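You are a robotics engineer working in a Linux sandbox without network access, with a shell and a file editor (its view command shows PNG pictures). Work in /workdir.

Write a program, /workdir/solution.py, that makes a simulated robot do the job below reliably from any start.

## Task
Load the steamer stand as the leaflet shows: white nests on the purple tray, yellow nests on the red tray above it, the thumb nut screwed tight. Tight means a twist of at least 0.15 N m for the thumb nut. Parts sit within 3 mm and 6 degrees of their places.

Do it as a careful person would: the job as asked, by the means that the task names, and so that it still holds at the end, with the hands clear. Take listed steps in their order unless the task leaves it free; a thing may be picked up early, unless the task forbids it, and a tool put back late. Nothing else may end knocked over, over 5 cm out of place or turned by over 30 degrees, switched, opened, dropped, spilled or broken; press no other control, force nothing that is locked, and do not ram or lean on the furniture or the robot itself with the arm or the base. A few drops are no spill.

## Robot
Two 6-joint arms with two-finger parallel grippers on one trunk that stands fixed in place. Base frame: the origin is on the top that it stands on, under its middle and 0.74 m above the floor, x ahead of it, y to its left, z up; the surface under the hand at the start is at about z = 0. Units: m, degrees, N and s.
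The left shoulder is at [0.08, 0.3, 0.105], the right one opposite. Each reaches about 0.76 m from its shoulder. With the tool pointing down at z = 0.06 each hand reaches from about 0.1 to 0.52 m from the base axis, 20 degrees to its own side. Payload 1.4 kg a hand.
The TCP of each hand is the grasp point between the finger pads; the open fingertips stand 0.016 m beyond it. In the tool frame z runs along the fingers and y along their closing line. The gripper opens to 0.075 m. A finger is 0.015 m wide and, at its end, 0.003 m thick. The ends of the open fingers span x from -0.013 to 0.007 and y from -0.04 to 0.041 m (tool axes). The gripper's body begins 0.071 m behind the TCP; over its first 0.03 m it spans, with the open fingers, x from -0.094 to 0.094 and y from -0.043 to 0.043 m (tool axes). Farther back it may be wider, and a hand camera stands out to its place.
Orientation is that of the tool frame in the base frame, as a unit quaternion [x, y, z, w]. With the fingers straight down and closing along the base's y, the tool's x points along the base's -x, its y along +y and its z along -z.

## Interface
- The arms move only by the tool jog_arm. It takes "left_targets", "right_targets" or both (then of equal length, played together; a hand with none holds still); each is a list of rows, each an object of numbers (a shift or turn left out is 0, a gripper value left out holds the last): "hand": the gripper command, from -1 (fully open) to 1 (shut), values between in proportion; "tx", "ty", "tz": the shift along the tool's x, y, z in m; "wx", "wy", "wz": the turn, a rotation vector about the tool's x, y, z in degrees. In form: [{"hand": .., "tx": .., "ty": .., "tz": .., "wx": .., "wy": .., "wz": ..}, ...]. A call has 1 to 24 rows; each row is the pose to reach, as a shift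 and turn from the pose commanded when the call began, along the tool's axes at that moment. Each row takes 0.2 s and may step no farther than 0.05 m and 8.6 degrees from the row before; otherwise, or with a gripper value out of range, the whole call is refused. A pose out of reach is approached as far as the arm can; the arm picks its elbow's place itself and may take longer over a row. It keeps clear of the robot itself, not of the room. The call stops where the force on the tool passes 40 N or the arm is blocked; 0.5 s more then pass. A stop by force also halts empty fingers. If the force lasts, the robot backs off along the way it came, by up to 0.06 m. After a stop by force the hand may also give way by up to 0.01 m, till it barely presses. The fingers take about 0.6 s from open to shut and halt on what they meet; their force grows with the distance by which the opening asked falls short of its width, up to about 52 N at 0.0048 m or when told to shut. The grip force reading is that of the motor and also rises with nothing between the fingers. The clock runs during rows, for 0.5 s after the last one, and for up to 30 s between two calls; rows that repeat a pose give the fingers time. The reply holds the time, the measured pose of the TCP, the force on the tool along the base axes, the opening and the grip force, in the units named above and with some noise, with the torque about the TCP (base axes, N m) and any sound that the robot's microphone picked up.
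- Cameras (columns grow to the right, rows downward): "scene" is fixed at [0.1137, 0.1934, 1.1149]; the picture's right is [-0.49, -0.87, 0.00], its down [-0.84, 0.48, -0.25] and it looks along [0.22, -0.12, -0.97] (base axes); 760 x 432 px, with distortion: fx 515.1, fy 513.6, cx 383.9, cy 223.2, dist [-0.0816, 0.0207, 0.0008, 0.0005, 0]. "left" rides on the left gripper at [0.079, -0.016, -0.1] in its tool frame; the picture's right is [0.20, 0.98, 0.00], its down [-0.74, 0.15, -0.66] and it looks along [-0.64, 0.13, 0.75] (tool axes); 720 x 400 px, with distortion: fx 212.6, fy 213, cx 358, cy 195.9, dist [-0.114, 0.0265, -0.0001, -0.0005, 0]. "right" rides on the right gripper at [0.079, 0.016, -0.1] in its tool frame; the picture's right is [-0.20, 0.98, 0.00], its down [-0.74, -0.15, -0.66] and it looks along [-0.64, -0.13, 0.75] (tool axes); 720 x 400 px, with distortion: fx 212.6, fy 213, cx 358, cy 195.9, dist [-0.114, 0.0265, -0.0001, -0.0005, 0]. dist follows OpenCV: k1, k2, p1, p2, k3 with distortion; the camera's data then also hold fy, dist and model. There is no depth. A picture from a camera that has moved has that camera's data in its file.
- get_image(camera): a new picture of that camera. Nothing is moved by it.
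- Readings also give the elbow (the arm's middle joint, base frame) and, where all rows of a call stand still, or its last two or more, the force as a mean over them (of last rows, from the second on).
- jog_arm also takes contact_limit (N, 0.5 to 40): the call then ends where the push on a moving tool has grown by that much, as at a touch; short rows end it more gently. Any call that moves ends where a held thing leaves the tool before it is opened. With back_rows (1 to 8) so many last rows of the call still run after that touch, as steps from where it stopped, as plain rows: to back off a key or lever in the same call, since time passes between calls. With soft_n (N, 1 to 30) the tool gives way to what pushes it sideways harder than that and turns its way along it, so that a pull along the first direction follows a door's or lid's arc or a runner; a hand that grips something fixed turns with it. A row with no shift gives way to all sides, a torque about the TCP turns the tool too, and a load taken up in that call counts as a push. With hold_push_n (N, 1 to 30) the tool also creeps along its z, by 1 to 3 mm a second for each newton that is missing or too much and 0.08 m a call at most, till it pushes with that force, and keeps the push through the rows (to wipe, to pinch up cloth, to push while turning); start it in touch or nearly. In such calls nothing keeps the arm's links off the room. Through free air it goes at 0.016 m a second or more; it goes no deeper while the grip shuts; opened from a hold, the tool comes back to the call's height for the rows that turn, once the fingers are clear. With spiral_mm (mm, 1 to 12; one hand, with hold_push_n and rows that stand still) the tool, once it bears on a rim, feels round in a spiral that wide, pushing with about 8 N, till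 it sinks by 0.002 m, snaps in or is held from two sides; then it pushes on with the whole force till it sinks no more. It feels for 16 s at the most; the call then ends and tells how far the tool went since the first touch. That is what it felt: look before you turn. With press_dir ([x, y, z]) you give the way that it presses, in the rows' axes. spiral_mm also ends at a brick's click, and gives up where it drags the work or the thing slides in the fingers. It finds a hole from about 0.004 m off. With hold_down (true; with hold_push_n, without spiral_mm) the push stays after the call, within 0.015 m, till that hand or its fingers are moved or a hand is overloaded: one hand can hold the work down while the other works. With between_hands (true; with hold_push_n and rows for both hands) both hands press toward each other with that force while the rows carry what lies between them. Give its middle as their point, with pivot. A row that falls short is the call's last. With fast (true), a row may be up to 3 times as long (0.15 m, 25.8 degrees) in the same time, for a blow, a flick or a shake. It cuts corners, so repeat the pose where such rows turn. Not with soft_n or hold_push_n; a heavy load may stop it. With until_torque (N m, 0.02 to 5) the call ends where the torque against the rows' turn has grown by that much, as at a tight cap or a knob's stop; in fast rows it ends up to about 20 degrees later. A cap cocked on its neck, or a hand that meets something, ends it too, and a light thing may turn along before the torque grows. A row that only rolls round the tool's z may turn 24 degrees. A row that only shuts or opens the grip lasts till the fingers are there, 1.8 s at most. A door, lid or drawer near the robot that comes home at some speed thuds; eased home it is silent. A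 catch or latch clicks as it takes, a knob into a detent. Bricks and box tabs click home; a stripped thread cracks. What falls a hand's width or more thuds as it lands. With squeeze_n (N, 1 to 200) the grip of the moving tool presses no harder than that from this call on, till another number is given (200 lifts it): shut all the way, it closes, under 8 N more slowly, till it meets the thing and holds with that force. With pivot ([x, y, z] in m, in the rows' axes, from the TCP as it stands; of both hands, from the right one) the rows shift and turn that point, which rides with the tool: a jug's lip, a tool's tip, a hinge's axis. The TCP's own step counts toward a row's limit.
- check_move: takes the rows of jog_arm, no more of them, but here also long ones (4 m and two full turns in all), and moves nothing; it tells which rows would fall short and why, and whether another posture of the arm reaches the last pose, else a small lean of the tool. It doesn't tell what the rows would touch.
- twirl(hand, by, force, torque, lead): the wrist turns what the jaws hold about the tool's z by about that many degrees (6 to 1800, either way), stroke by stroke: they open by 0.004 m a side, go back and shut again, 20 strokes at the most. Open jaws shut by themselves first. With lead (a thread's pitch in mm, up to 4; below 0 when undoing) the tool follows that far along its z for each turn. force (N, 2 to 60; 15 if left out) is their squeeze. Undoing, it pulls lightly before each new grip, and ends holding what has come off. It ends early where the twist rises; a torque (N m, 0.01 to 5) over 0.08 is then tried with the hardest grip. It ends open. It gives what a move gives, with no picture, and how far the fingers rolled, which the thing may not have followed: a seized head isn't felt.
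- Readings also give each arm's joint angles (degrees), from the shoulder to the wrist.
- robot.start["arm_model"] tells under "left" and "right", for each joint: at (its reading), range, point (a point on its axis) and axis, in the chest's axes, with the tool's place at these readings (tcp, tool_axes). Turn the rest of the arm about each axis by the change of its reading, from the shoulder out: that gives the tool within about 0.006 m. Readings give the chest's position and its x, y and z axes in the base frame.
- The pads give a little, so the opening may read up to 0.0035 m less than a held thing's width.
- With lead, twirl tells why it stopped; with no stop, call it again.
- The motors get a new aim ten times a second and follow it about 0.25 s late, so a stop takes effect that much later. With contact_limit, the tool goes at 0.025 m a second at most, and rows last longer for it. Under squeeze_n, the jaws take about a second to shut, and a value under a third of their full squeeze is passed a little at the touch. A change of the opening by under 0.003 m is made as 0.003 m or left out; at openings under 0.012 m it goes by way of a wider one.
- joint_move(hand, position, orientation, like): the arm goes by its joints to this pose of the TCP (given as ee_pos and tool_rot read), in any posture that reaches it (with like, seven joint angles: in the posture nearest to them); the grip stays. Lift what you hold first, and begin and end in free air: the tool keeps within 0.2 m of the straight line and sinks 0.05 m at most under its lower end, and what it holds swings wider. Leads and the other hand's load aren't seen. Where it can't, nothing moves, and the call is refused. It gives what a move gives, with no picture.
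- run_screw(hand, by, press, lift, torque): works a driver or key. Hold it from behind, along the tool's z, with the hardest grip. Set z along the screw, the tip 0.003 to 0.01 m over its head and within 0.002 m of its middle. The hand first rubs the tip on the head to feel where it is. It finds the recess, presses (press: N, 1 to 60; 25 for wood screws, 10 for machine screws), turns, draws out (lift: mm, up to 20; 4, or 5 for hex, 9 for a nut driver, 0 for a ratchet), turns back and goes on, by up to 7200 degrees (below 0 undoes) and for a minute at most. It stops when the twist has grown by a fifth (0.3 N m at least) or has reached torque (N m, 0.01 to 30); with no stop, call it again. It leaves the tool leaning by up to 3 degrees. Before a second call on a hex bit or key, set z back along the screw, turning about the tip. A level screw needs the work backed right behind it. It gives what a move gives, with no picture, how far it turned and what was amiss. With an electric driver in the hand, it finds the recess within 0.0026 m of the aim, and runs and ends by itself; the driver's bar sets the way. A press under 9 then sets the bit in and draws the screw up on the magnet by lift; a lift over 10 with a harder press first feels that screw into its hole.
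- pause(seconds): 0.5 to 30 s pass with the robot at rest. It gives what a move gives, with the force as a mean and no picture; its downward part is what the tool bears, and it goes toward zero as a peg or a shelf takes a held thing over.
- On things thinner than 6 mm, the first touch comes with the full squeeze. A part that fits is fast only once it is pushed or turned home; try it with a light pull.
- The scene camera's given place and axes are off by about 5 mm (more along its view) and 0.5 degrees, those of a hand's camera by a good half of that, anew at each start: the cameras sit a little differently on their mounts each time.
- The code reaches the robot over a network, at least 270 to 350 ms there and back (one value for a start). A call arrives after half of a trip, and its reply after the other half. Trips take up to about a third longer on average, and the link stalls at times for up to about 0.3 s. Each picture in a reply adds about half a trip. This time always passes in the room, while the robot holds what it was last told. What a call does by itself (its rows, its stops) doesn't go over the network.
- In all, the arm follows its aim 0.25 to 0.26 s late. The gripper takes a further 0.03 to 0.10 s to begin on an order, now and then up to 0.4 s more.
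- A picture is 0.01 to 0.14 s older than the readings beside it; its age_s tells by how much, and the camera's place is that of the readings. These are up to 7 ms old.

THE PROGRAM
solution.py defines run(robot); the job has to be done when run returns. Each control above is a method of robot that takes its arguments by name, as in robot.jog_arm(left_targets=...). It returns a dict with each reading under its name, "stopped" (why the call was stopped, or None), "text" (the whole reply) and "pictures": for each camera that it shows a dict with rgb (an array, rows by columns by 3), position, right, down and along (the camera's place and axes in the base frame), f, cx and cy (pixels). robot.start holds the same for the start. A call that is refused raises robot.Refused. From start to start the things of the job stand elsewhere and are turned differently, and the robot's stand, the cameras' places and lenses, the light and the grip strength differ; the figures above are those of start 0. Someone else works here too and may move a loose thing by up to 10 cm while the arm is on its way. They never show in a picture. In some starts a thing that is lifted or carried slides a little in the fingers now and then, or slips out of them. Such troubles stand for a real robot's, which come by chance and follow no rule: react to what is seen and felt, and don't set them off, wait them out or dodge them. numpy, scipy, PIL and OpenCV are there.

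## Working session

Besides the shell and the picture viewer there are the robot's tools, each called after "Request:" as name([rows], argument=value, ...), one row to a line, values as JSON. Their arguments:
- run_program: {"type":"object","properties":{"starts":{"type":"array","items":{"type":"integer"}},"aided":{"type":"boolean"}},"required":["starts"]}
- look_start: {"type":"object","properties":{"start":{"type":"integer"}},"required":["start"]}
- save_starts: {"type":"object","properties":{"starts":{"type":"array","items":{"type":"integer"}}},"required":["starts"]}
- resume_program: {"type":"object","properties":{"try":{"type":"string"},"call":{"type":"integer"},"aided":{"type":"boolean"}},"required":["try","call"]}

Start 0 reads:
t: 0.0
left_ee_pos: [0.3983, 0.2949, 0.1118]
left_tool_rot: [-0.003, 1.0, -0.005, -0.004]
left_ft_force: [-0.7, -0.5, -0.4]
left_moment: [-0.02, -0.03, 0.0]
left_width: 0.0749
left_grip_force: 0.1
left_joint angles: [0.5, 25.1, 0.0, 76.8, 78.5, 89.5, 0.8]
left_elbow: [0.1923, 0.299, 0.3441]
right_ee_pos: [0.3987, -0.2952, 0.122]
right_tool_rot: [0.002, 1.0, 0.005, -0.01]
right_ft_force: [-0.1, 0.1, -0.4]
right_moment: [0.02, -0.02, -0.04]
right_width: 0.0749
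right_grip_force: 0.0
right_joint angles: [0.4, 26.0, 0.0, 73.4, 81.7, 89.4, 0.7]
right_elbow: [0.1961, -0.2989, 0.342]
chest position: [0.0001, -0.0001, 0.105]
chest axes: [[1.0, 0.0, 0.0], [0.0, 1.0, 0.0], [0.0, 0.0, 1.0]]
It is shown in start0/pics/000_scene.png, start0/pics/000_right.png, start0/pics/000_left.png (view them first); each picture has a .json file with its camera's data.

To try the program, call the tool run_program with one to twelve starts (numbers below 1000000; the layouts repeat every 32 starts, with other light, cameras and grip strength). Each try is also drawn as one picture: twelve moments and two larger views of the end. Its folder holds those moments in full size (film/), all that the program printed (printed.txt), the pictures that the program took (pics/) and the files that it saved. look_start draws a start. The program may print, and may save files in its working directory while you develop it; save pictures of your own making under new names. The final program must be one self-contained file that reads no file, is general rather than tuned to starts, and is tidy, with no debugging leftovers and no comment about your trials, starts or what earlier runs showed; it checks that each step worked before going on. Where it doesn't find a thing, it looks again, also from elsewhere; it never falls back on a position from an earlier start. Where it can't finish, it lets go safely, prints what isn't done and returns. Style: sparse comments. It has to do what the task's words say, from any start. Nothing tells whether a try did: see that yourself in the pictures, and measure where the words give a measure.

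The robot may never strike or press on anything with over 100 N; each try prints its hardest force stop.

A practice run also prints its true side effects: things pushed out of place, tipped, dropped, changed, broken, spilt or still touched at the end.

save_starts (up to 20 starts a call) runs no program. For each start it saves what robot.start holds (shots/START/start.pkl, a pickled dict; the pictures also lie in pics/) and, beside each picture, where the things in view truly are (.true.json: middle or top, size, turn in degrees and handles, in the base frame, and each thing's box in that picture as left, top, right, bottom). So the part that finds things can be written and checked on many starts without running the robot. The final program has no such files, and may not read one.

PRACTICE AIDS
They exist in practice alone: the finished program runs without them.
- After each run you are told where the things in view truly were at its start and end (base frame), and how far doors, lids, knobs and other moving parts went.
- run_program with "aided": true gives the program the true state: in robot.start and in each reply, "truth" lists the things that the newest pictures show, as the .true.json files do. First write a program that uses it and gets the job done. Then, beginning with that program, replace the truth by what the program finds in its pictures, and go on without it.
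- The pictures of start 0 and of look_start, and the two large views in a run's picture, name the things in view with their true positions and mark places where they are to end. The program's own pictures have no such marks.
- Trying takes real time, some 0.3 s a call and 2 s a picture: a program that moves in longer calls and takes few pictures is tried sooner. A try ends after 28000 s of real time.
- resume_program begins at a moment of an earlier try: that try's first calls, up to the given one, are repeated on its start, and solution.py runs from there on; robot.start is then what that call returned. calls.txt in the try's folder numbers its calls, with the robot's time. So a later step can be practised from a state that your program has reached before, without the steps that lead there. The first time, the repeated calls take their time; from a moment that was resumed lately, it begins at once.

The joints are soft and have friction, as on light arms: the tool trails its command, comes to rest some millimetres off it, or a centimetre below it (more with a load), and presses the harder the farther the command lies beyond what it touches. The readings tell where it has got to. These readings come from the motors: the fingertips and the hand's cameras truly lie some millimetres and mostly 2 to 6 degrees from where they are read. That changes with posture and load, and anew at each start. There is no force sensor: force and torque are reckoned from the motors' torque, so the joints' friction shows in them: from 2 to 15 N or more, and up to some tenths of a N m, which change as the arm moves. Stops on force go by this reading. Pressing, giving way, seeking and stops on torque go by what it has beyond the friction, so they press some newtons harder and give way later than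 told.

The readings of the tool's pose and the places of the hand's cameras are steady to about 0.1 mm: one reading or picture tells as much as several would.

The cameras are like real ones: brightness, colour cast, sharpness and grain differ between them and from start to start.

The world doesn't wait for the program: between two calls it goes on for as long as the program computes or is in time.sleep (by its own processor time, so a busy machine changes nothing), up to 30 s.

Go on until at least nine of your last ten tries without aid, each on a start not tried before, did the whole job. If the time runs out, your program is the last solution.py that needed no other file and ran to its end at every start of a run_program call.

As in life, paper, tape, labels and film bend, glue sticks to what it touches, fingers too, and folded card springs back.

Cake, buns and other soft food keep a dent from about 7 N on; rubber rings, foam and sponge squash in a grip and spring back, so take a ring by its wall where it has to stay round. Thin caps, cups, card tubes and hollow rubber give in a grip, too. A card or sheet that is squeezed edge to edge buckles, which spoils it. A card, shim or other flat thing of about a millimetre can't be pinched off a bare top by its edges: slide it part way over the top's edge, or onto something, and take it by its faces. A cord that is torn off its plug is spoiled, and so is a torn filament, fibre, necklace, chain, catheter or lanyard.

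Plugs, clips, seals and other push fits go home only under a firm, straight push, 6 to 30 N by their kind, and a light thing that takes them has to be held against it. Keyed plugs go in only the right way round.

```bash
cd /workdir; ls -la . start0 start0/pics; cat start0/pics/*.json; nproc; free -g; python3 -V
```

```text
.:
total 16
drwxr-xr-x  4 agent agent 4096 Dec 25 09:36 .
drwxr-xr-x 22 root  root  4096 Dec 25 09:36 ..
drwxr-xr-x  2 agent agent 4096 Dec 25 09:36 pics
drwxr-xr-x  3 agent agent 4096 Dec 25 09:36 start0

start0:
total 12
drwxr-xr-x 3 agent agent 4096 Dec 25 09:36 .
drwxr-xr-x 4 agent agent 4096 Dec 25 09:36 ..
drwxr-xr-x 2 agent agent 4096 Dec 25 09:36 pics

start0/pics:
total 1336
drwxr-xr-x 2 agent agent   4096 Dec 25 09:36 .
drwxr-xr-x 3 agent agent   4096 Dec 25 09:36 ..
-rw-r--r-- 1 agent agent    278 Jan  1  1970 000_left.json
-rw-r--r-- 1 agent agent 402859 Jan  1  1970 000_left.png
-rw-r--r-- 1 agent agent    279 Jan  1  1970 000_right.json
-rw-r--r-- 1 agent agent 395698 Jan  1  1970 000_right.png
-rw-r--r-- 1 agent agent    277 Jan  1  1970 000_scene.json
-rw-r--r-- 1 agent agent 540982 Jan  1  1970 000_scene.png
{"position": [0.3208, 0.2793, 0.2129], "right": [-0.2096, 0.9778, -0.0083], "down": [0.7427, 0.1648, 0.6492], "along": [0.6361, 0.1299, -0.7606], "f": 212.6, "cx": 358.0, "cy": 195.9, "fy": 213.0, "dist": [-0.114, 0.0265, -0.0001, -0.0005, 0], "model": "radial", "age_s": 0.047}{"position": [0.3223, -0.2784, 0.2233], "right": [0.2057, 0.9786, 0.0057], "down": [0.7502, -0.1614, 0.6412], "along": [0.6285, -0.1277, -0.7672], "f": 212.6, "cx": 358.0, "cy": 195.9, "fy": 213.0, "dist": [-0.114, 0.0265, -0.0001, -0.0005, 0], "model": "radial", "age_s": 0.024}{"position": [0.1137, 0.1934, 1.1149], "right": [-0.4946, -0.8691, 0.0], "down":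 [-0.8415, 0.4789, -0.2503], "along": [0.2175, -0.1238, -0.9682], "f": 515.1, "cx": 383.9, "cy": 223.2, "fy": 513.6, "dist": [-0.0816, 0.0207, 0.0008, 0.0005, 0], "model": "radial", "age_s": 0.104}2
               total        used        free      shared  buff/cache   available
Mem:               3           0           3           0           0           3
Swap:              0           0           0
Python 3.13.15
```

View /workdir/start0/pics/000_scene.png

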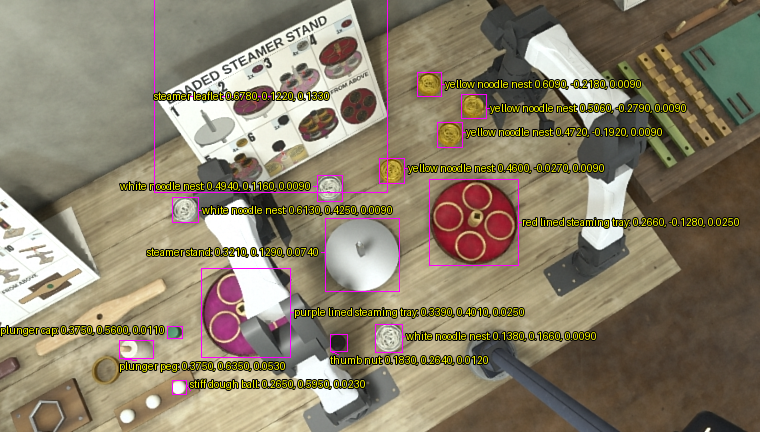

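View /workdir/start0/pics/000_right.png

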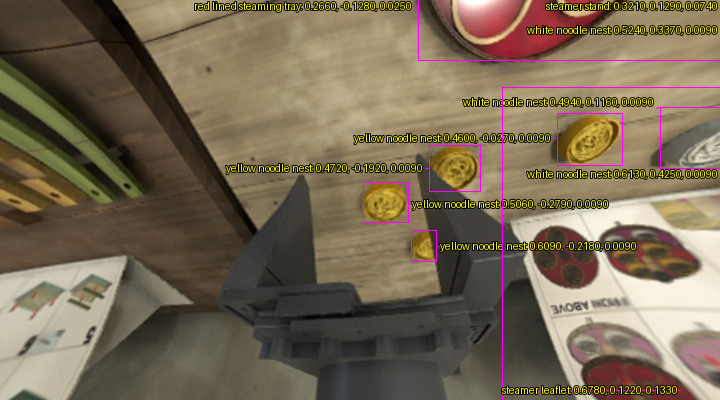

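View /workdir/start0/pics/000_left.png

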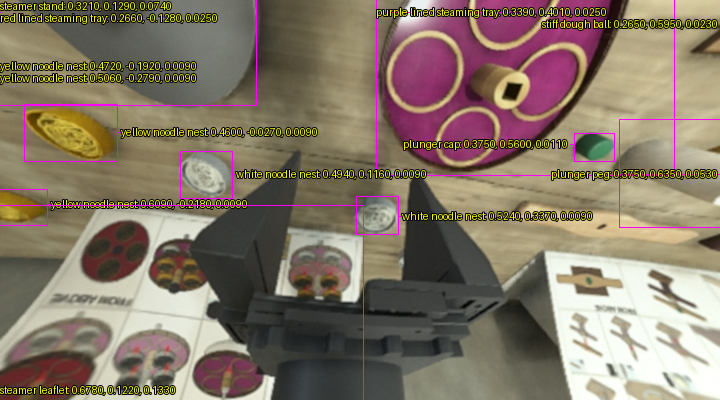

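Request:
save_starts(starts=[0,1,2,3,4,5,6,7,8,9,10,11,12,13,14,15])

```text
shots/0: start.pkl, pics/000_scene.true.json, pics/000_right.true.json, pics/000_left.true.json
shots/1: start.pkl, pics/000_scene.true.json, pics/000_right.true.json, pics/000_left.true.json
shots/2: start.pkl, pics/000_scene.true.json, pics/000_right.true.json, pics/000_left.true.json
shots/3: start.pkl, pics/000_scene.true.json, pics/000_right.true.json, pics/000_left.true.json
shots/4: start.pkl, pics/000_scene.true.json, pics/000_right.true.json, pics/000_left.true.json
shots/5: start.pkl, pics/000_scene.true.json, pics/000_right.true.json, pics/000_left.true.json
shots/6: start.pkl, pics/000_scene.true.json, pics/000_right.true.json, pics/000_left.true.json
shots/7: start.pkl, pics/000_scene.true.json, pics/000_right.true.json, pics/000_left.true.json
shots/8: start.pkl, pics/000_scene.true.json, pics/000_right.true.json, pics/000_left.true.json
shots/9: start.pkl, pics/000_scene.true.json, pics/000_right.true.json, pics/000_left.true.json
shots/10: start.pkl, pics/000_scene.true.json, pics/000_right.true.json, pics/000_left.true.json
shots/11: start.pkl, pics/000_scene.true.json, pics/000_right.true.json, pics/000_left.true.json
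shots/12: start.pkl, pics/000_scene.true.json, pics/000_right.true.json, pics/000_left.true.json
shots/13: start.pkl, pics/000_scene.true.json, pics/000_right.true.json, pics/000_left.true.json
shots/14: start.pkl, pics/000_scene.true.json, pics/000_right.true.json, pics/000_left.true.json
shots/15: start.pkl, pics/000_scene.true.json, pics/000_right.true.json, pics/000_left.true.json
```

Request:
look_start(start=1)

```text
t: 0.0
left_ee_pos: [0.3973, 0.2945, 0.1153]
left_tool_rot: [-0.003, 1.0, -0.007, -0.005]
left_ft_force: [-0.1, -0.5, 0.5]
left_moment: [-0.01, -0.03, 0.01]
left_width: 0.0751
left_grip_force: 0.0
left_joint angles: [0.4, 25.1, 0.0, 76.2, 79.3, 89.2, 0.8]
left_elbow: [0.1919, 0.299, 0.3442]
right_ee_pos: [0.3981, -0.295, 0.1219]
right_tool_rot: [0.003, 1.0, 0.006, -0.01]
right_ft_force: [-0.6, 0.4, -0.4]
right_moment: [0.03, 0.02, -0.02]
right_width: 0.0751
right_grip_force: 0.1
right_joint angles: [0.4, 25.9, 0.0, 73.5, 81.7, 89.3, 0.7]
right_elbow: [0.195, -0.2991, 0.3421]
chest position: [0.0001, -0.0002, 0.105]
chest axes: [[1.0, 0.0, 0.0], [0.0, 1.0, 0.0], [0.0, 0.0, 1.0]]
pictures: runs/002_start1/pics/000_scene.png, runs/002_start1/pics/000_right.png, runs/002_start1/pics/000_left.png
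```

```bash
cd /workdir; ls shots/0 shots/0/pics; cat shots/0/pics/000_scene.true.json; python3 -c "
import pickle
d=pickle.load(open('shots/0/start.pkl','rb'))
for k,v in d.items():
    if k=='pictures':
        for c,p in v.items(): print(c,{a:(b if a!='rgb' else b.shape) for a,b in p.items()})
    else: print(k,v)
"; pip list 2>/dev/null
```

```text
shots/0:
pics
start.pkl

shots/0/pics:
000_left.json
000_left.png
000_left.true.json
000_right.json
000_right.png
000_right.true.json
000_scene.json
000_scene.png
000_scene.true.json
{"time_s": 0.0, "things": [{"name": "steamer stand", "centre": [0.321, 0.129, 0.074], "size": [0.16, 0.16, 0.148], "yaw": -85.0, "tilt": 0, "foot_top_z": [0.0, 0.148], "box": [325, 218, 399, 291]}, {"name": "purple lined steaming tray", "centre": [0.339, 0.401, 0.025], "size": [0.196, 0.196, 0.05], "yaw": -82.0, "tilt": 0, "foot_top_z": [0.0, 0.05], "box": [201, 268, 290, 357]}, {"name": "white noodle nest", "centre": [0.138, 0.166, 0.009], "size": [0.056, 0.056, 0.018], "yaw": -73.0, "tilt": 0, "foot_top_z": [0.0, 0.018], "box": [375, 324, 402, 352]}, {"name": "white noodle nest", "centre": [0.494, 0.116, 0.009], "size": [0.056, 0.056, 0.018], "yaw": -37.0, "tilt": 0, "foot_top_z": [0.0, 0.018], "box": [317, 175, 342, 201]}, {"name": "white noodle nest", "centre": [0.524, 0.337, 0.009], "size": [0.056, 0.056, 0.018], "yaw": 63.0, "tilt": 0, "foot_top_z": [0.0, 0.018]}, {"name": "white noodle nest", "centre": [0.613, 0.425, 0.009], "size": [0.056, 0.056, 0.018], "yaw": 100.0, "tilt": 0, "foot_top_z": [0.0, 0.018], "box": [172, 197, 198, 222]}, {"name": "red lined steaming tray", "centre": [0.266, -0.128, 0.025], "size": [0.196, 0.196, 0.05], "yaw": 50.0, "tilt": 0, "foot_top_z": [0.0, 0.05], "box": [429, 179, 518, 265]}, {"name": "yellow noodle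 nest", "centre": [0.46, -0.027, 0.009], "size": [0.056, 0.056, 0.018], "yaw": -132.0, "tilt": 0, "foot_top_z": [0.0, 0.018], "box": [379, 158, 404, 183]}, {"name": "yellow noodle nest", "centre": [0.506, -0.279, 0.009], "size": [0.056, 0.056, 0.018], "yaw": -162.0, "tilt": 0, "foot_top_z": [0.0, 0.018], "box": [461, 94, 486, 118]}, {"name": "yellow noodle nest", "centre": [0.472, -0.192, 0.009], "size": [0.056, 0.056, 0.018], "yaw": -67.0, "tilt": 0, "foot_top_z": [0.0, 0.018], "box": [437, 122, 462, 147]}, {"name": "yellow noodle nest", "centre": [0.609, -0.218, 0.009], "size": [0.056, 0.056, 0.018], "yaw": -69.0, "tilt": 0, "foot_top_z": [0.0, 0.018], "box": [417, 72, 441, 96]}, {"name": "thumb nut", "centre": [0.183, 0.264, 0.012], "size": [0.034, 0.034, 0.024], "yaw": -162.0, "tilt": 0, "foot_top_z": [0.0, 0.024], "box": [330, 334, 347, 351]}, {"name": "plunger cap", "centre": [0.375, 0.56, 0.011], "size": [0.026, 0.026, 0.021], "yaw": 90.0, "tilt": 0, "foot_top_z": [0.0, 0.021], "box": [167, 326, 182, 338]}, {"name": "steamer leaflet", "centre": [0.678, 0.122, 0.133], "size": [0.42, 0.193, 0.265], "yaw": -89.0, "tilt": 0, "foot_top_z": [0.0, 0.265], "box": [154, -2, 387, 192]}, {"name": "stiff dough ball", "centre": [0.265, 0.595, 0.023], "size": [0.028, 0.028, 0.028], "yaw": 90.0, "tilt": 0, "foot_top_z": [0.009, 0.037], "box": [172, 380, 186, 394]}, {"name": "plunger peg", "centre": [0.375, 0.635, 0.053], "size": [0.036, 0.036, 0.105], "yaw": 90.0, "tilt": 0, "foot_top_z": [0.0, 0.105], "box": [119, 340, 153, 358]}]}stopped None
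text t: 0.0
left_ee_pos: [0.3983, 0.2949, 0.1118]
left_tool_rot: [-0.003, 1.0, -0.005, -0.004]
left_ft_force: [-0.7, -0.5, -0.4]
left_moment: [-0.02, -0.03, 0.0]
left_width: 0.0749
left_grip_force: 0.1
left_joint angles: [0.5, 25.1, 0.0, 76.8, 78.5, 89.5, 0.8]
left_elbow: [0.1923, 0.299, 0.3441]
right_ee_pos: [0.3987, -0.2952, 0.122]
right_tool_rot: [0.002, 1.0, 0.005, -0.01]
right_ft_force: [-0.1, 0.1, -0.4]
right_moment: [0.02, -0.02, -0.04]
right_width: 0.0749
right_grip_force: 0.0
right_joint angles: [0.4, 26.0, 0.0, 73.4, 81.7, 89.4, 0.7]
right_elbow: [0.1961, -0.2989, 0.342]
chest position: [0.0001, -0.0001, 0.105]
chest axes: [[1.0, 0.0, 0.0], [0.0, 1.0, 0.0], [0.0, 0.0, 1.0]]
t 0.0
left_ee_pos [0.3983, 0.2949, 0.1118]
left_tool_rot [-0.003, 1.0, -0.005, -0.004]
left_ft_force [-0.7, -0.5, -0.4]
left_moment [-0.02, -0.03, 0.0]
left_width 0.0749
left_grip_force 0.1
left_joint angles [0.5, 25.1, 0.0, 76.8, 78.5, 89.5, 0.8]
left_elbow [0.1923, 0.299, 0.3441]
right_ee_pos [0.3987, -0.2952, 0.122]
right_tool_rot [0.002, 1.0, 0.005, -0.01]
right_ft_force [-0.1, 0.1, -0.4]
right_moment [0.02, -0.02, -0.04]
right_width 0.0749
right_grip_force 0.0
right_joint angles [0.4, 26.0, 0.0, 73.4, 81.7, 89.4, 0.7]
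right_elbow [0.1961, -0.2989, 0.342]
chest position [0.0001, -0.0001, 0.105]
chest axes [[1.0, 0.0, 0.0], [0.0, 1.0, 0.0], [0.0, 0.0, 1.0]]
scene {'position': array([0.1137, 0.1934, 1.1149]), 'right': array([-0.4946, -0.8691,  0.    ]), 'down': array([-0.8415,  0.4789, -0.2503]), 'along': array([ 0.2175, -0.1238, -0.9682]), 'f': 515.1, 'cx': 383.9, 'cy': 223.2, 'fy': 513.6, 'dist': array([-0.0816,  0.0207,  0.0008,  0.0005,  0.    ]), 'model': 'radial', 'age_s': 0.104, 'rgb': (432, 760, 3)}
right {'position': array([ 0.3223, -0.2784,  0.2233]), 'right': array([0.2057, 0.9786, 0.0057]), 'down': array([ 0.7502, -0.1614,  0.6412]), 'along': array([ 0.6285, -0.1277, -0.7672]), 'f': 212.6, 'cx': 358.0, 'cy': 195.9, 'fy': 213.0, 'dist': array([-1.14e-01,  2.65e-02, -1.00e-04, -5.00e-04,  0.00e+00]), 'model': 'radial', 'age_s': 0.024, 'rgb': (400, 720, 3)}
left {'position': array([0.3208, 0.2793, 0.2129]), 'right': array([-0.2096,  0.9778, -0.0083]), 'down': array([0.7427, 0.1648, 0.6492]), 'along': array([ 0.6361,  0.1299, -0.7606]), 'f': 212.6, 'cx': 358.0, 'cy': 195.9, 'fy': 213.0, 'dist': array([-1.14e-01,  2.65e-02, -1.00e-04, -5.00e-04,  0.00e+00]), 'model': 'radial', 'age_s': 0.047, 'rgb': (400, 720, 3)}
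arm_model {'left': {'at': [0.49, 25.15, 0.0, 76.84, 78.5, 89.47, 0.81], 'range': [[-148.0, 173.0], [-88.0, 118.0], [0.0, 0.0], [2.0, 175.0], [-88.0, 88.0], [2.0, 178.0], [-118.0, 118.0]], 'point': [[0.06, 0.3, -0.0409], [0.08, 0.2998, 0.0], [0.08, 0.2998, 0.0], [0.1922, 0.2988, 0.239], [0.4443, 0.2967, 0.2468], [0.4832, 0.2964, 0.1725], [0.4434, 0.2964, 0.1375]], 'axis': [[0.0, 0.0, -1.0], [0.0086, 1.0, 0.0], [0.0, 0.0, 0.0], [0.0086, 1.0, 0.0], [0.0086, 1.0, 0.0], [0.9999, -0.0086, -0.0085], [0.0086, 0.0091, 0.9999]], 'slides': [False, False, False, False, False, False, False], 'tcp': [0.3982, 0.295, 0.0069], 'tool_axes': [[-0.9999, -0.0057, 0.0086], [-0.0057, 0.9999, -0.009], [-0.0086, -0.0091, -0.9999]]}, 'right': {'at': [0.43, 26.0, 0.0, 73.43, 81.66, 89.39, 0.66], 'range': [[-148.0, 173.0], [-88.0, 118.0], [0.0, 0.0], [2.0, 175.0], [-88.0, 88.0], [2.0, 178.0], [-118.0, 118.0]], 'point': [[0.06, -0.3, -0.0409], [0.08, -0.2998, 0.0], [0.08, -0.2998, 0.0], [0.1957, -0.299, 0.2373], [0.4472, -0.2971, 0.2564], [0.4853, -0.2968, 0.1816], [0.4451, -0.2968, 0.1471]], 'axis': [[0.0, 0.0, 1.0], [-0.0074, 1.0, 0.0], [0.0, 0.0, 0.0], [-0.0074, 1.0, 0.0], [-0.0074, 1.0, 0.0], [-0.9998, -0.0074, 0.019], [-0.0191, 0.0106, -0.9998]], 'slides': [False, False, False, False, False, False, False], 'tcp': [0.3987, -0.2952, 0.017], 'tool_axes': [[-0.9998, 0.004, 0.0191], [0.0042, 0.9999, 0.0105], [-0.0191, 0.0106, -0.9998]]}}
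```

View /workdir/runs/002_start1/pics/000_scene.png

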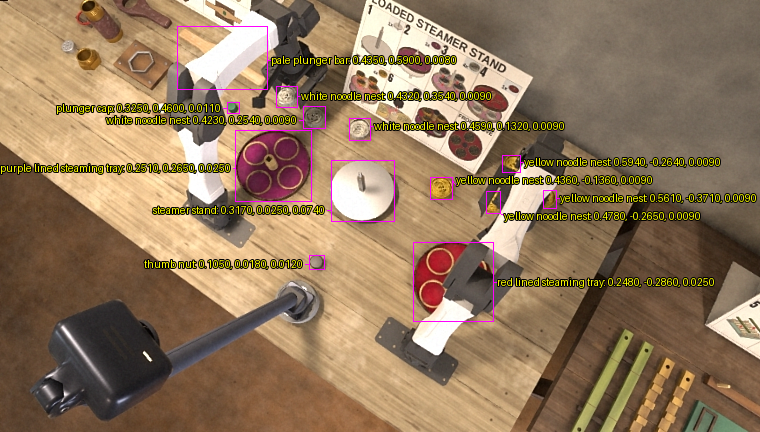

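View /workdir/shots/0/pics/000_scene.png

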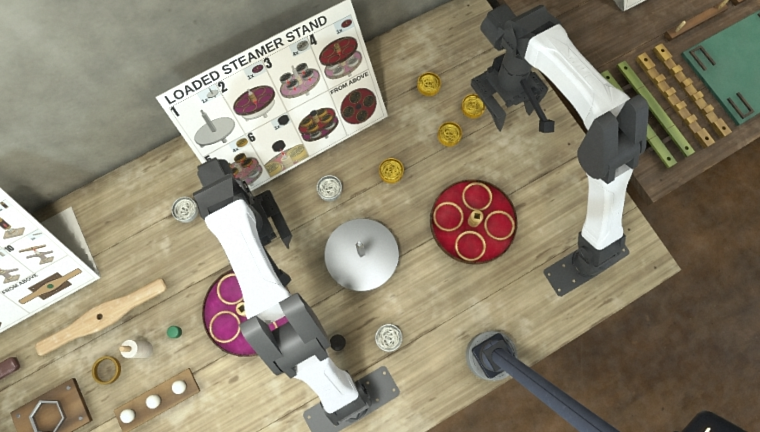

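Request:
save_starts(starts=[16,17,18,19,20,21,22,23,24,25,26,27,28,29,30,31])

```text
shots/16: start.pkl, pics/000_scene.true.json, pics/000_right.true.json, pics/000_left.true.json
shots/17: start.pkl, pics/000_scene.true.json, pics/000_right.true.json, pics/000_left.true.json
shots/18: start.pkl, pics/000_scene.true.json, pics/000_right.true.json, pics/000_left.true.json
shots/19: start.pkl, pics/000_scene.true.json, pics/000_right.true.json, pics/000_left.true.json
shots/20: start.pkl, pics/000_scene.true.json, pics/000_right.true.json, pics/000_left.true.json
shots/21: start.pkl, pics/000_scene.true.json, pics/000_right.true.json, pics/000_left.true.json
shots/22: start.pkl, pics/000_scene.true.json, pics/000_right.true.json, pics/000_left.true.json
shots/23: start.pkl, pics/000_scene.true.json, pics/000_right.true.json, pics/000_left.true.json
shots/24: start.pkl, pics/000_scene.true.json, pics/000_right.true.json, pics/000_left.true.json
shots/25: start.pkl, pics/000_scene.true.json, pics/000_right.true.json, pics/000_left.true.json
shots/26: start.pkl, pics/000_scene.true.json, pics/000_right.true.json, pics/000_left.true.json
shots/27: start.pkl, pics/000_scene.true.json, pics/000_right.true.json, pics/000_left.true.json
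shots/28: start.pkl, pics/000_scene.true.json, pics/000_right.true.json, pics/000_left.true.json
shots/29: start.pkl, pics/000_scene.true.json, pics/000_right.true.json, pics/000_left.true.json
shots/30: start.pkl, pics/000_scene.true.json, pics/000_right.true.json, pics/000_left.true.json
shots/31: start.pkl, pics/000_scene.true.json, pics/000_right.true.json, pics/000_left.true.json
```

```bash
cd /workdir; python3 -c "import scipy, cv2, numpy, PIL; print(scipy.__version__, cv2.__version__, numpy.__version__, PIL.__version__)"; python3 -c "import matplotlib" ; python3 -c "import torch"; python3 -c "import sklearn"; which gcc cc g++; mkdir -p dev; cat > dev/mont.py <<'E'
import cv2,sys,numpy as np
def mont(files,out,cols=2,scale=1.0):
    ims=[]
    for f in files:
        im=cv2.imread(f) if isinstance(f,str) else f
        if scale!=1: im=cv2.resize(im,None,fx=scale,fy=scale,interpolation=cv2.INTER_AREA if scale<1 else cv2.INTER_CUBIC)
        ims.append(im)
    h=max(i.shape[0] for i in ims); w=max(i.shape[1] for i in ims)
    rows=(len(ims)+cols-1)//cols
    M=np.zeros((rows*h,cols*w,3),np.uint8)
    for k,i in enumerate(ims):
        M[k//cols*h:k//cols*h+i.shape[0],k%cols*w:k%cols*w+i.shape[1]]=i
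    cv2.imwrite(out,M)
if __name__=='__main__':
    mont(sys.argv[4:],sys.argv[1],int(sys.argv[2]),float(sys.argv[3]))
E
python3 dev/mont.py dev/m1.png 2 1 shots/{2,3,4,5,6,7}/pics/000_scene.png
```

```text
1.16.1 4.12.0 2.3.5 12.3.0Traceback (most recent call last):
  File "<string>", line 1, in <module>
    import matplotlib
ModuleNotFoundError: No module named 'matplotlib'
Traceback (most recent call last):
  File "<string>", line 1, in <module>
    import torch
ModuleNotFoundError: No module named 'torch'
Traceback (most recent call last):
  File "<string>", line 1, in <module>
    import sklearn
ModuleNotFoundError: No module named 'sklearn'
which: no gcc in (/usr/local/sbin:/usr/local/bin:/usr/sbin:/usr/bin:/sbin:/bin)
which: no cc in (/usr/local/sbin:/usr/local/bin:/usr/sbin:/usr/bin:/sbin:/bin)
which: no g++ in (/usr/local/sbin:/usr/local/bin:/usr/sbin:/usr/bin:/sbin:/bin)
```

View /workdir/dev/m1.png

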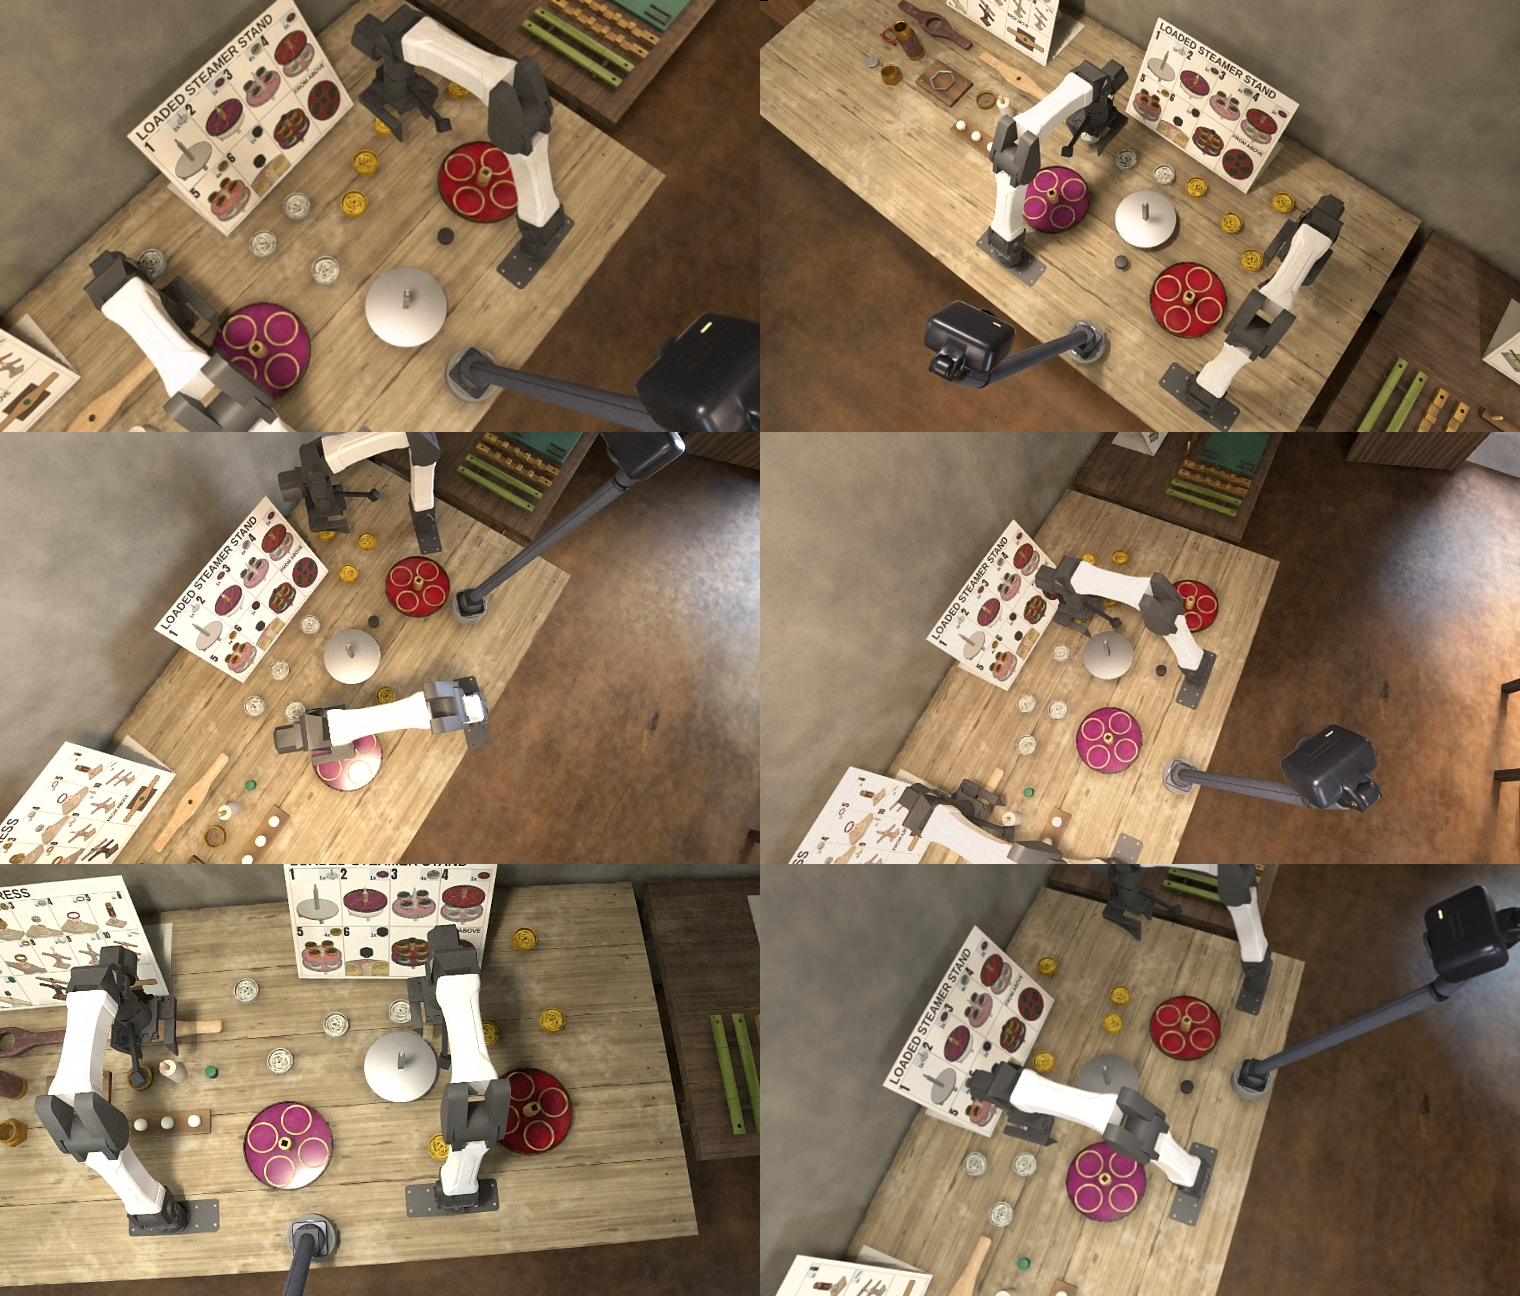

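```bash
cd /workdir; cat > dev/tab.py <<'E'
import json,pickle,numpy as np
def truth(s):
    T=[]
    for c in ('scene','left','right'):
        for t in json.load(open(f'/workdir/shots/{s}/pics/000_{c}.true.json'))['things']:
            if not any(u['name']==t['name'] and u.get('centre')==t.get('centre') for u in T): T.append(t)
    return T
if __name__=='__main__':
  names={}
  for s in range(32):
    T=truth(s); d=pickle.load(open(f'shots/{s}/start.pkl','rb'))
    def g(n): return [(t['centre'][0],t['centre'][1],t['yaw']) for t in T if t['name'].startswith(n)]
    f=lambda L,y=False:' '.join('(%.2f,%.2f%s)'%(a,b,',%d'%c if y else '') for a,b,c in L)
    print(s,'st',f(g('steamer stand'),1),'P',f(g('purple l'),1),'R',f(g('red l'),1),'nut',f(g('thumb')),'leaf',f(g('steamer leaf'),1))
    print('    W',f(g('white n')),'Y',f(g('yellow n')), 'ee',np.round(d['left_ee_pos'],2),np.round(d['right_ee_pos'],2), 'cam',np.round(d['pictures']['scene']['position'],2),d['pictures']['scene']['f'],d['pictures']['scene']['rgb'].shape[:2], d['pictures']['left']['f'])
    for t in T: names.setdefault(t['name'],set()).add((tuple(t.get('size',())),tuple(t.get('foot_top_z',()))))
  for k,v in names.items(): print(k,v)
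E
python3 dev/tab.py
```

```text
0 st (0.32,0.13,-85) P (0.34,0.40,-82) R (0.27,-0.13,50) nut (0.18,0.26) leaf (0.68,0.12,-89)
    W (0.14,0.17) (0.49,0.12) (0.52,0.34) (0.61,0.42) Y (0.46,-0.03) (0.51,-0.28) (0.47,-0.19) (0.61,-0.22) ee [0.4  0.29 0.11] [ 0.4  -0.3   0.12] cam [0.11 0.19 1.11] 515.1 (432, 760) 212.6
1 st (0.32,0.03,3) P (0.25,0.27,178) R (0.25,-0.29,-115) nut (0.10,0.02) leaf 
    W (0.43,0.35) (0.46,0.13) (0.42,0.25) (0.54,0.33) Y (0.44,-0.14) (0.59,-0.26) (0.48,-0.27) (0.56,-0.37) ee [0.4  0.29 0.12] [ 0.4  -0.3   0.12] cam [ 0.04 -0.21  1.09] 448.0 (432, 760) 212.6
2 st (0.18,-0.02,-54) P (0.34,0.23,1) R (0.24,-0.34,-173) nut (0.21,-0.19) leaf 
    W (0.50,-0.03) (0.35,0.03) (0.64,0.26) (0.49,0.07) Y (0.46,-0.21) (0.41,-0.12) (0.49,-0.31) (0.43,-0.50) ee [0.4  0.29 0.11] [ 0.4  -0.29  0.12] cam [0.04 0.19 1.09] 548.3 (432, 760) 212.6
3 st (0.34,0.07,-90) P (0.25,0.31,-27) R (0.24,-0.14,-173) nut (0.21,0.05) leaf (0.67,0.11,-92)
    W (0.48,0.11) (0.46,0.22) (0.47,0.35) (0.58,0.40) Y (0.51,0.02) (0.47,-0.12) (0.61,-0.20) (0.42,-0.21) ee [0.4  0.29 0.11] [ 0.4  -0.29  0.12] cam [-0.06 -0.24  1.38] 553.0 (432, 760) 212.6
4 st (0.36,0.08,138) P (0.42,0.35,25) R (0.13,-0.10,-44) nut (0.28,-0.01) leaf (0.60,-0.12,-135)
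    W (0.47,-0.04) (0.57,0.08) (0.55,0.20) (0.66,0.17) Y (0.29,0.21) (0.37,-0.33) (0.33,-0.18) (0.25,-0.28) ee [0.4  0.29 0.12] [ 0.31 -0.3   0.12] cam [0.31 0.35 1.09] 387.8 (432, 760) 212.6
5 st (0.34,-0.25,-81) P (0.23,-0.02,-99) R (0.17,-0.53,118) nut (0.17,-0.27) leaf 
    W (0.48,-0.20) (0.41,-0.04) (0.51,-0.01) (0.44,0.10) Y (0.50,-0.32) (0.42,-0.44) (0.56,-0.55) (0.46,-0.61) ee [0.4  0.29 0.11] [ 0.4  -0.3   0.12] cam [0.08 0.1  1.14] 385.9 (432, 760) 212.6
6 st (0.35,-0.21,-89) P (0.20,0.04,69) R (0.23,-0.49,-75) nut (0.24,-0.33) leaf 
    W (0.48,-0.23) (0.46,-0.07) (0.39,0.05) (0.56,0.13) Y (0.42,-0.41) (0.17,-0.28) (0.44,-0.57) (0.65,-0.53) ee [0.4  0.29 0.11] [ 0.4  -0.29  0.13] cam [ 0.07 -0.16  1.16] 533.9 (432, 760) 212.6
7 st (0.34,0.14,-91) P (0.26,0.37,-25) R (0.21,-0.09,161) nut (0.15,0.07) leaf (0.68,0.16,-90)
    W (0.49,0.30) (0.47,0.40) (0.47,0.53) (0.58,0.44) Y (0.53,0.13) (0.40,-0.04) (0.41,-0.13) (0.65,-0.15) ee [0.4  0.29 0.11] [ 0.4  -0.29  0.12] cam [0.14 0.46 1.08] 433.1 (432, 760) 212.6
8 st (0.32,-0.14,-89) P (0.23,0.11,20) R (0.27,-0.44,150) nut (0.25,-0.27) leaf 
    W (0.47,-0.01) (0.41,0.19) (0.49,0.10) (0.51,0.23) Y (0.47,-0.38) (0.49,-0.19) (0.61,-0.43) (0.58,-0.55) ee [0.4  0.29 0.11] [ 0.4  -0.3   0.12] cam [-0.2  -0.19  1.43] 553.0 (432, 760) 212.6
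9 st (0.34,-0.19,-95) P (0.22,0.05,-71) R (0.22,-0.49,171) nut (0.34,-0.32) leaf 
    W (0.49,-0.18) (0.50,-0.10) (0.44,0.05) (0.64,0.05) Y (0.52,-0.28) (0.49,-0.37) (0.43,-0.51) (0.55,-0.61) ee [0.4  0.29 0.11] [ 0.4  -0.29  0.12] cam [-0.14  0.07  1.46] 553.0 (432, 760) 212.6
10 st (0.34,-0.21,-73) P (0.28,0.06,14) R (0.22,-0.57,142) nut (0.16,-0.31) leaf 
    W (0.52,-0.18) (0.51,-0.09) (0.50,0.03) (0.59,0.08) Y (0.49,-0.28) (0.45,-0.37) (0.43,-0.49) (0.51,-0.62) ee [0.4  0.29 0.11] [ 0.4  -0.3   0.12] cam [0.09 0.02 1.13] 431.9 (432, 760) 212.6
11 st (0.30,0.06,-2) P (0.28,0.33,-31) R (0.27,-0.22,-91) nut (0.52,0.04) leaf 
    W (0.44,0.10) (0.48,0.20) (0.53,0.32) (0.62,0.47) Y (0.12,0.04) (0.49,-0.07) (0.45,-0.21) (0.40,-0.41) ee [0.4  0.29 0.11] [ 0.4  -0.29  0.12] cam [0.1  0.12 1.17] 553.0 (432, 760) 212.6
12 st (0.33,0.16,-93) P (0.28,0.41,159) R (0.24,-0.08,-81) nut (0.20,0.13) leaf (0.66,0.17,-90)
    W (0.65,0.47) (0.47,0.21) (0.47,0.44) (0.46,0.54) Y (0.16,0.22) (0.46,-0.14) (0.47,-0.00) (0.58,-0.17) ee [0.4  0.3  0.11] [ 0.4  -0.3   0.12] cam [0.12 0.25 1.1 ] 459.9 (432, 760) 212.6
13 st (0.35,-0.22,-91) P (0.22,0.05,-166) R (0.21,-0.53,-62) nut (0.22,-0.34) leaf 
    W (0.51,-0.18) (0.44,-0.07) (0.16,-0.20) (0.54,0.04) Y (0.48,-0.25) (0.40,-0.36) (0.40,-0.47) (0.54,-0.67) ee [0.4  0.29 0.11] [ 0.4  -0.29  0.12] cam [-0.13 -0.08  1.53] 553.0 (432, 760) 212.6
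14 st (0.36,-0.23,-91) P (0.21,0.03,133) R (0.23,-0.50,19) nut (0.23,-0.29) leaf 
    W (0.49,-0.18) (0.50,-0.08) (0.42,0.09) (0.60,0.12) Y (0.51,-0.28) (0.63,-0.59) (0.47,-0.42) (0.43,-0.57) ee [0.4  0.29 0.12] [ 0.4  -0.29  0.12] cam [-0.03 -0.18  1.18] 548.7 (432, 760) 212.6
15 st (0.35,0.07,-89) P (0.24,0.33,99) R (0.25,-0.18,-177) nut (0.14,-0.02) leaf 
    W (0.17,0.08) (0.42,0.28) (0.53,0.25) (0.54,0.35) Y (0.50,0.05) (0.51,-0.05) (0.47,-0.20) (0.63,-0.25) ee [0.4  0.29 0.11] [ 0.4  -0.3   0.12] cam [0.07 0.09 1.12] 542.8 (432, 760) 212.6
16 st (0.32,-0.12,-81) P (0.23,0.14,75) R (0.30,-0.52,-153) nut (0.14,-0.15) leaf 
    W (0.49,-0.05) (0.56,0.23) (0.42,0.06) (0.41,0.21) Y (0.41,-0.29) (0.26,-0.30) (0.50,-0.32) (0.55,-0.46) ee [0.4  0.29 0.11] [ 0.4  -0.3   0.12] cam [-0.03  0.29  0.96] 433.6 (432, 760) 212.6
17 st (0.27,0.21,-120) P (0.16,0.47,-86) R (0.21,-0.04,98) nut (0.10,0.12) leaf (0.63,0.25,-91)
    W (0.38,0.51) (0.46,0.38) (0.32,0.39) (0.49,0.54) Y (0.47,0.27) (0.47,0.17) (0.56,-0.10) (0.43,-0.08) ee [0.4  0.29 0.11] [ 0.4  -0.29  0.12] cam [-0.13  0.29  1.43] 553.0 (432, 760) 212.6
18 st (0.36,0.15,-94) P (0.30,0.38,67) R (0.23,-0.12,-74) nut (0.22,0.15) leaf (0.66,0.18,-92)
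    W (0.50,0.21) (0.48,0.29) (0.49,0.42) (0.56,0.58) Y (0.50,0.05) (0.42,-0.20) (0.44,-0.10) (0.67,-0.13) ee [0.4  0.29 0.11] [ 0.4  -0.29  0.12] cam [0.04 0.36 1.09] 474.0 (432, 760) 212.6
19 st (0.33,0.06,-88) P (0.27,0.29,65) R (0.31,-0.27,73) nut (0.23,-0.07) leaf 
    W (0.48,0.20) (0.63,0.37) (0.50,0.31) (0.49,0.42) Y (0.47,0.09) (0.49,-0.03) (0.50,-0.13) (0.61,-0.24) ee [0.4  0.29 0.11] [ 0.4  -0.29  0.12] cam [ 0.14 -0.18  1.06] 337.1 (432, 760) 212.6
20 st (0.33,0.06,-85) P (0.25,0.38,89) R (0.27,-0.23,159) nut (0.15,0.06) leaf (0.67,0.09,-91)
    W (0.51,0.11) (0.41,0.22) (0.48,0.32) (0.64,0.41) Y (0.48,0.03) (0.51,-0.06) (0.47,-0.22) (0.65,-0.28) ee [0.4  0.29 0.11] [ 0.4  -0.29  0.12] cam [0.12 0.12 1.14] 488.1 (432, 760) 212.6
21 st (0.21,-0.20,84) P (0.20,0.07,-121) R (0.18,-0.50,164) nut (0.32,-0.33) leaf 
    W (0.38,-0.15) (0.46,-0.04) (0.41,0.05) (0.43,0.17) Y (0.47,-0.18) (0.41,-0.40) (0.41,-0.26) ee [0.4  0.29 0.11] [ 0.4  -0.29  0.12] cam [-0.25  0.62  1.11] 553.0 (432, 760) 212.6
22 st (0.30,0.14,98) P (0.29,0.43,8) R (0.33,-0.13,176) nut (0.16,0.11) leaf (0.68,0.18,-89)
    W (0.45,0.23) (0.50,0.31) (0.51,0.41) (0.63,0.50) Y (0.45,0.15) (0.45,0.05) (0.49,-0.07) (0.63,-0.13) ee [0.4  0.29 0.12] [ 0.4  -0.3   0.12] cam [ 0.02 -0.39  0.92] 553.0 (432, 760) 212.6
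23 st (0.30,-0.19,-1) P (0.28,0.01,-88) R (0.21,-0.52,-151) nut (0.17,-0.33) leaf 
    W (0.44,-0.20) (0.46,-0.09) (0.46,0.02) (0.56,0.07) Y (0.41,-0.42) (0.44,-0.31) (0.36,-0.34) (0.47,-0.63) ee [0.4  0.29 0.11] [ 0.4  -0.29  0.12] cam [0.04 0.12 1.12] 478.3 (432, 760) 212.6
24 st (0.23,-0.02,80) P (0.29,0.23,124) R (0.30,-0.35,177) nut (0.31,-0.18) leaf 
    W (0.39,0.03) (0.49,0.31) (0.51,0.15) (0.58,0.28) Y (0.39,-0.18) (0.52,-0.16) (0.59,-0.29) (0.54,-0.44) ee [0.4  0.29 0.11] [ 0.4  -0.3   0.12] cam [-0.04 -0.09  1.1 ] 496.9 (432, 760) 212.6
25 st (0.34,0.17,-87) P (0.29,0.43,-6) R (0.28,-0.14,-101) nut (0.17,0.06) leaf (0.67,0.22,-92)
    W (0.49,0.17) (0.14,0.14) (0.47,0.38) (0.45,0.52) Y (0.50,0.29) (0.50,0.03) (0.54,-0.08) (0.58,-0.20) ee [0.4  0.29 0.11] [ 0.4  -0.29  0.12] cam [-0.24  0.01  1.43] 553.0 (432, 760) 212.6
26 st (0.33,0.06,-82) P (0.22,0.38,3) R (0.25,-0.20,-95) nut (0.12,0.04) leaf (0.67,0.10,-93)
    W (0.56,0.42) (0.50,0.22) (0.33,0.23) (0.45,0.38) Y (0.47,0.11) (0.50,-0.10) (0.50,-0.22) (0.36,-0.37) ee [0.4  0.29 0.11] [ 0.4  -0.29  0.12] cam [0.13 0.16 1.13] 418.7 (432, 760) 212.6
27 st (0.27,0.00,-100) P (0.25,0.24,-71) R (0.26,-0.37,158) nut (0.23,-0.14) leaf 
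    W (0.41,0.00) (0.44,0.10) (0.43,0.21) (0.56,0.26) Y (0.36,-0.17) (0.45,-0.18) (0.49,-0.29) (0.61,-0.38) ee [0.4  0.29 0.11] [ 0.4  -0.29  0.12] cam [0.08 0.14 1.09] 478.7 (432, 760) 212.6
28 st (0.34,-0.25,-102) P (0.32,0.06,-6) R (0.23,-0.53,-50) nut (0.18,-0.30) leaf 
    W (0.47,-0.19) (0.50,-0.07) (0.57,0.05) (0.57,0.14) Y (0.51,-0.34) (0.43,-0.60) (0.42,-0.48) (0.58,-0.52) ee [0.4  0.3  0.11] [ 0.4  -0.29  0.12] cam [ 0.1  -0.04  1.13] 465.4 (432, 760) 212.6
29 st (0.35,0.07,-91) P (0.32,0.28,-6) R (0.33,-0.19,-93) nut (0.10,-0.00) leaf 
    W (0.49,0.08) (0.19,0.07) (0.51,0.19) (0.53,0.34) Y (0.48,-0.03) (0.49,-0.12) (0.51,-0.23) (0.41,-0.41) ee [0.4  0.29 0.11] [ 0.4  -0.3   0.12] cam [ 0.09 -0.31  1.09] 525.3 (432, 760) 212.6
30 st (0.33,0.11,-88) P (0.31,0.36,-91) R (0.26,-0.21,-111) nut (0.16,0.05) leaf 
    W (0.51,0.12) (0.47,0.21) (0.48,0.34) (0.59,0.42) Y (0.47,0.02) (0.51,-0.07) (0.50,-0.15) (0.48,-0.27) ee [0.4  0.29 0.11] [ 0.4  -0.29  0.12] cam [ 0.09 -0.22  1.06] 435.2 (432, 760) 212.6
31 st (0.28,0.18,94) P (0.21,0.47,-12) R (0.31,-0.11,-122) nut (0.25,0.31) leaf (0.66,0.16,-90)
    W (0.40,0.35) (0.39,0.48) (0.49,0.32) (0.66,0.45) Y (0.42,0.13) (0.50,0.05) (0.59,-0.12) (0.64,-0.22) ee [0.4  0.29 0.11] [ 0.4  -0.29  0.12] cam [-0.16 -0.69  1.09] 553.0 (432, 760) 212.6
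steamer stand {((0.16, 0.16, 0.148), (0.0, 0.148))}
purple lined steaming tray {((0.196, 0.196, 0.05), (0.0, 0.05))}
white noodle nest {((0.056, 0.056, 0.018), (0.0, 0.018))}
red lined steaming tray {((0.196, 0.196, 0.05), (0.0, 0.05))}
yellow noodle nest {((0.056, 0.056, 0.018), (0.0, 0.018))}
thumb nut {((0.034, 0.034, 0.024), (0.0, 0.024))}
plunger cap {((0.026, 0.026, 0.021), (0.0, 0.021))}
steamer leaflet {((0.42, 0.193, 0.265), (0.0, 0.265))}
stiff dough ball {((0.028, 0.028, 0.028), (0.009, 0.037))}
plunger peg {((0.036, 0.036, 0.105), (0.0, 0.105))}
pale plunger bar {((0.31, 0.052, 0.016), (0.0, 0.016))}
knurled collar {((0.058, 0.058, 0.014), (0.0, 0.014))}
```

```bash
cd /workdir; python3 dev/mont.py dev/m1.png 2 1 shots/{8,9,10,11,12,13}/pics/000_scene.png;  python3 dev/mont.py dev/m2.png 2 1 shots/{14,15,16,17,18,19}/pics/000_scene.png; python3 dev/mont.py dev/m3.png 2 1 shots/{20,21,22,23,24,25}/pics/000_scene.png; python3 dev/mont.py dev/m4.png 2 1 shots/{26,27,28,29,30,31}/pics/000_scene.png
```

```text
(no output)
```

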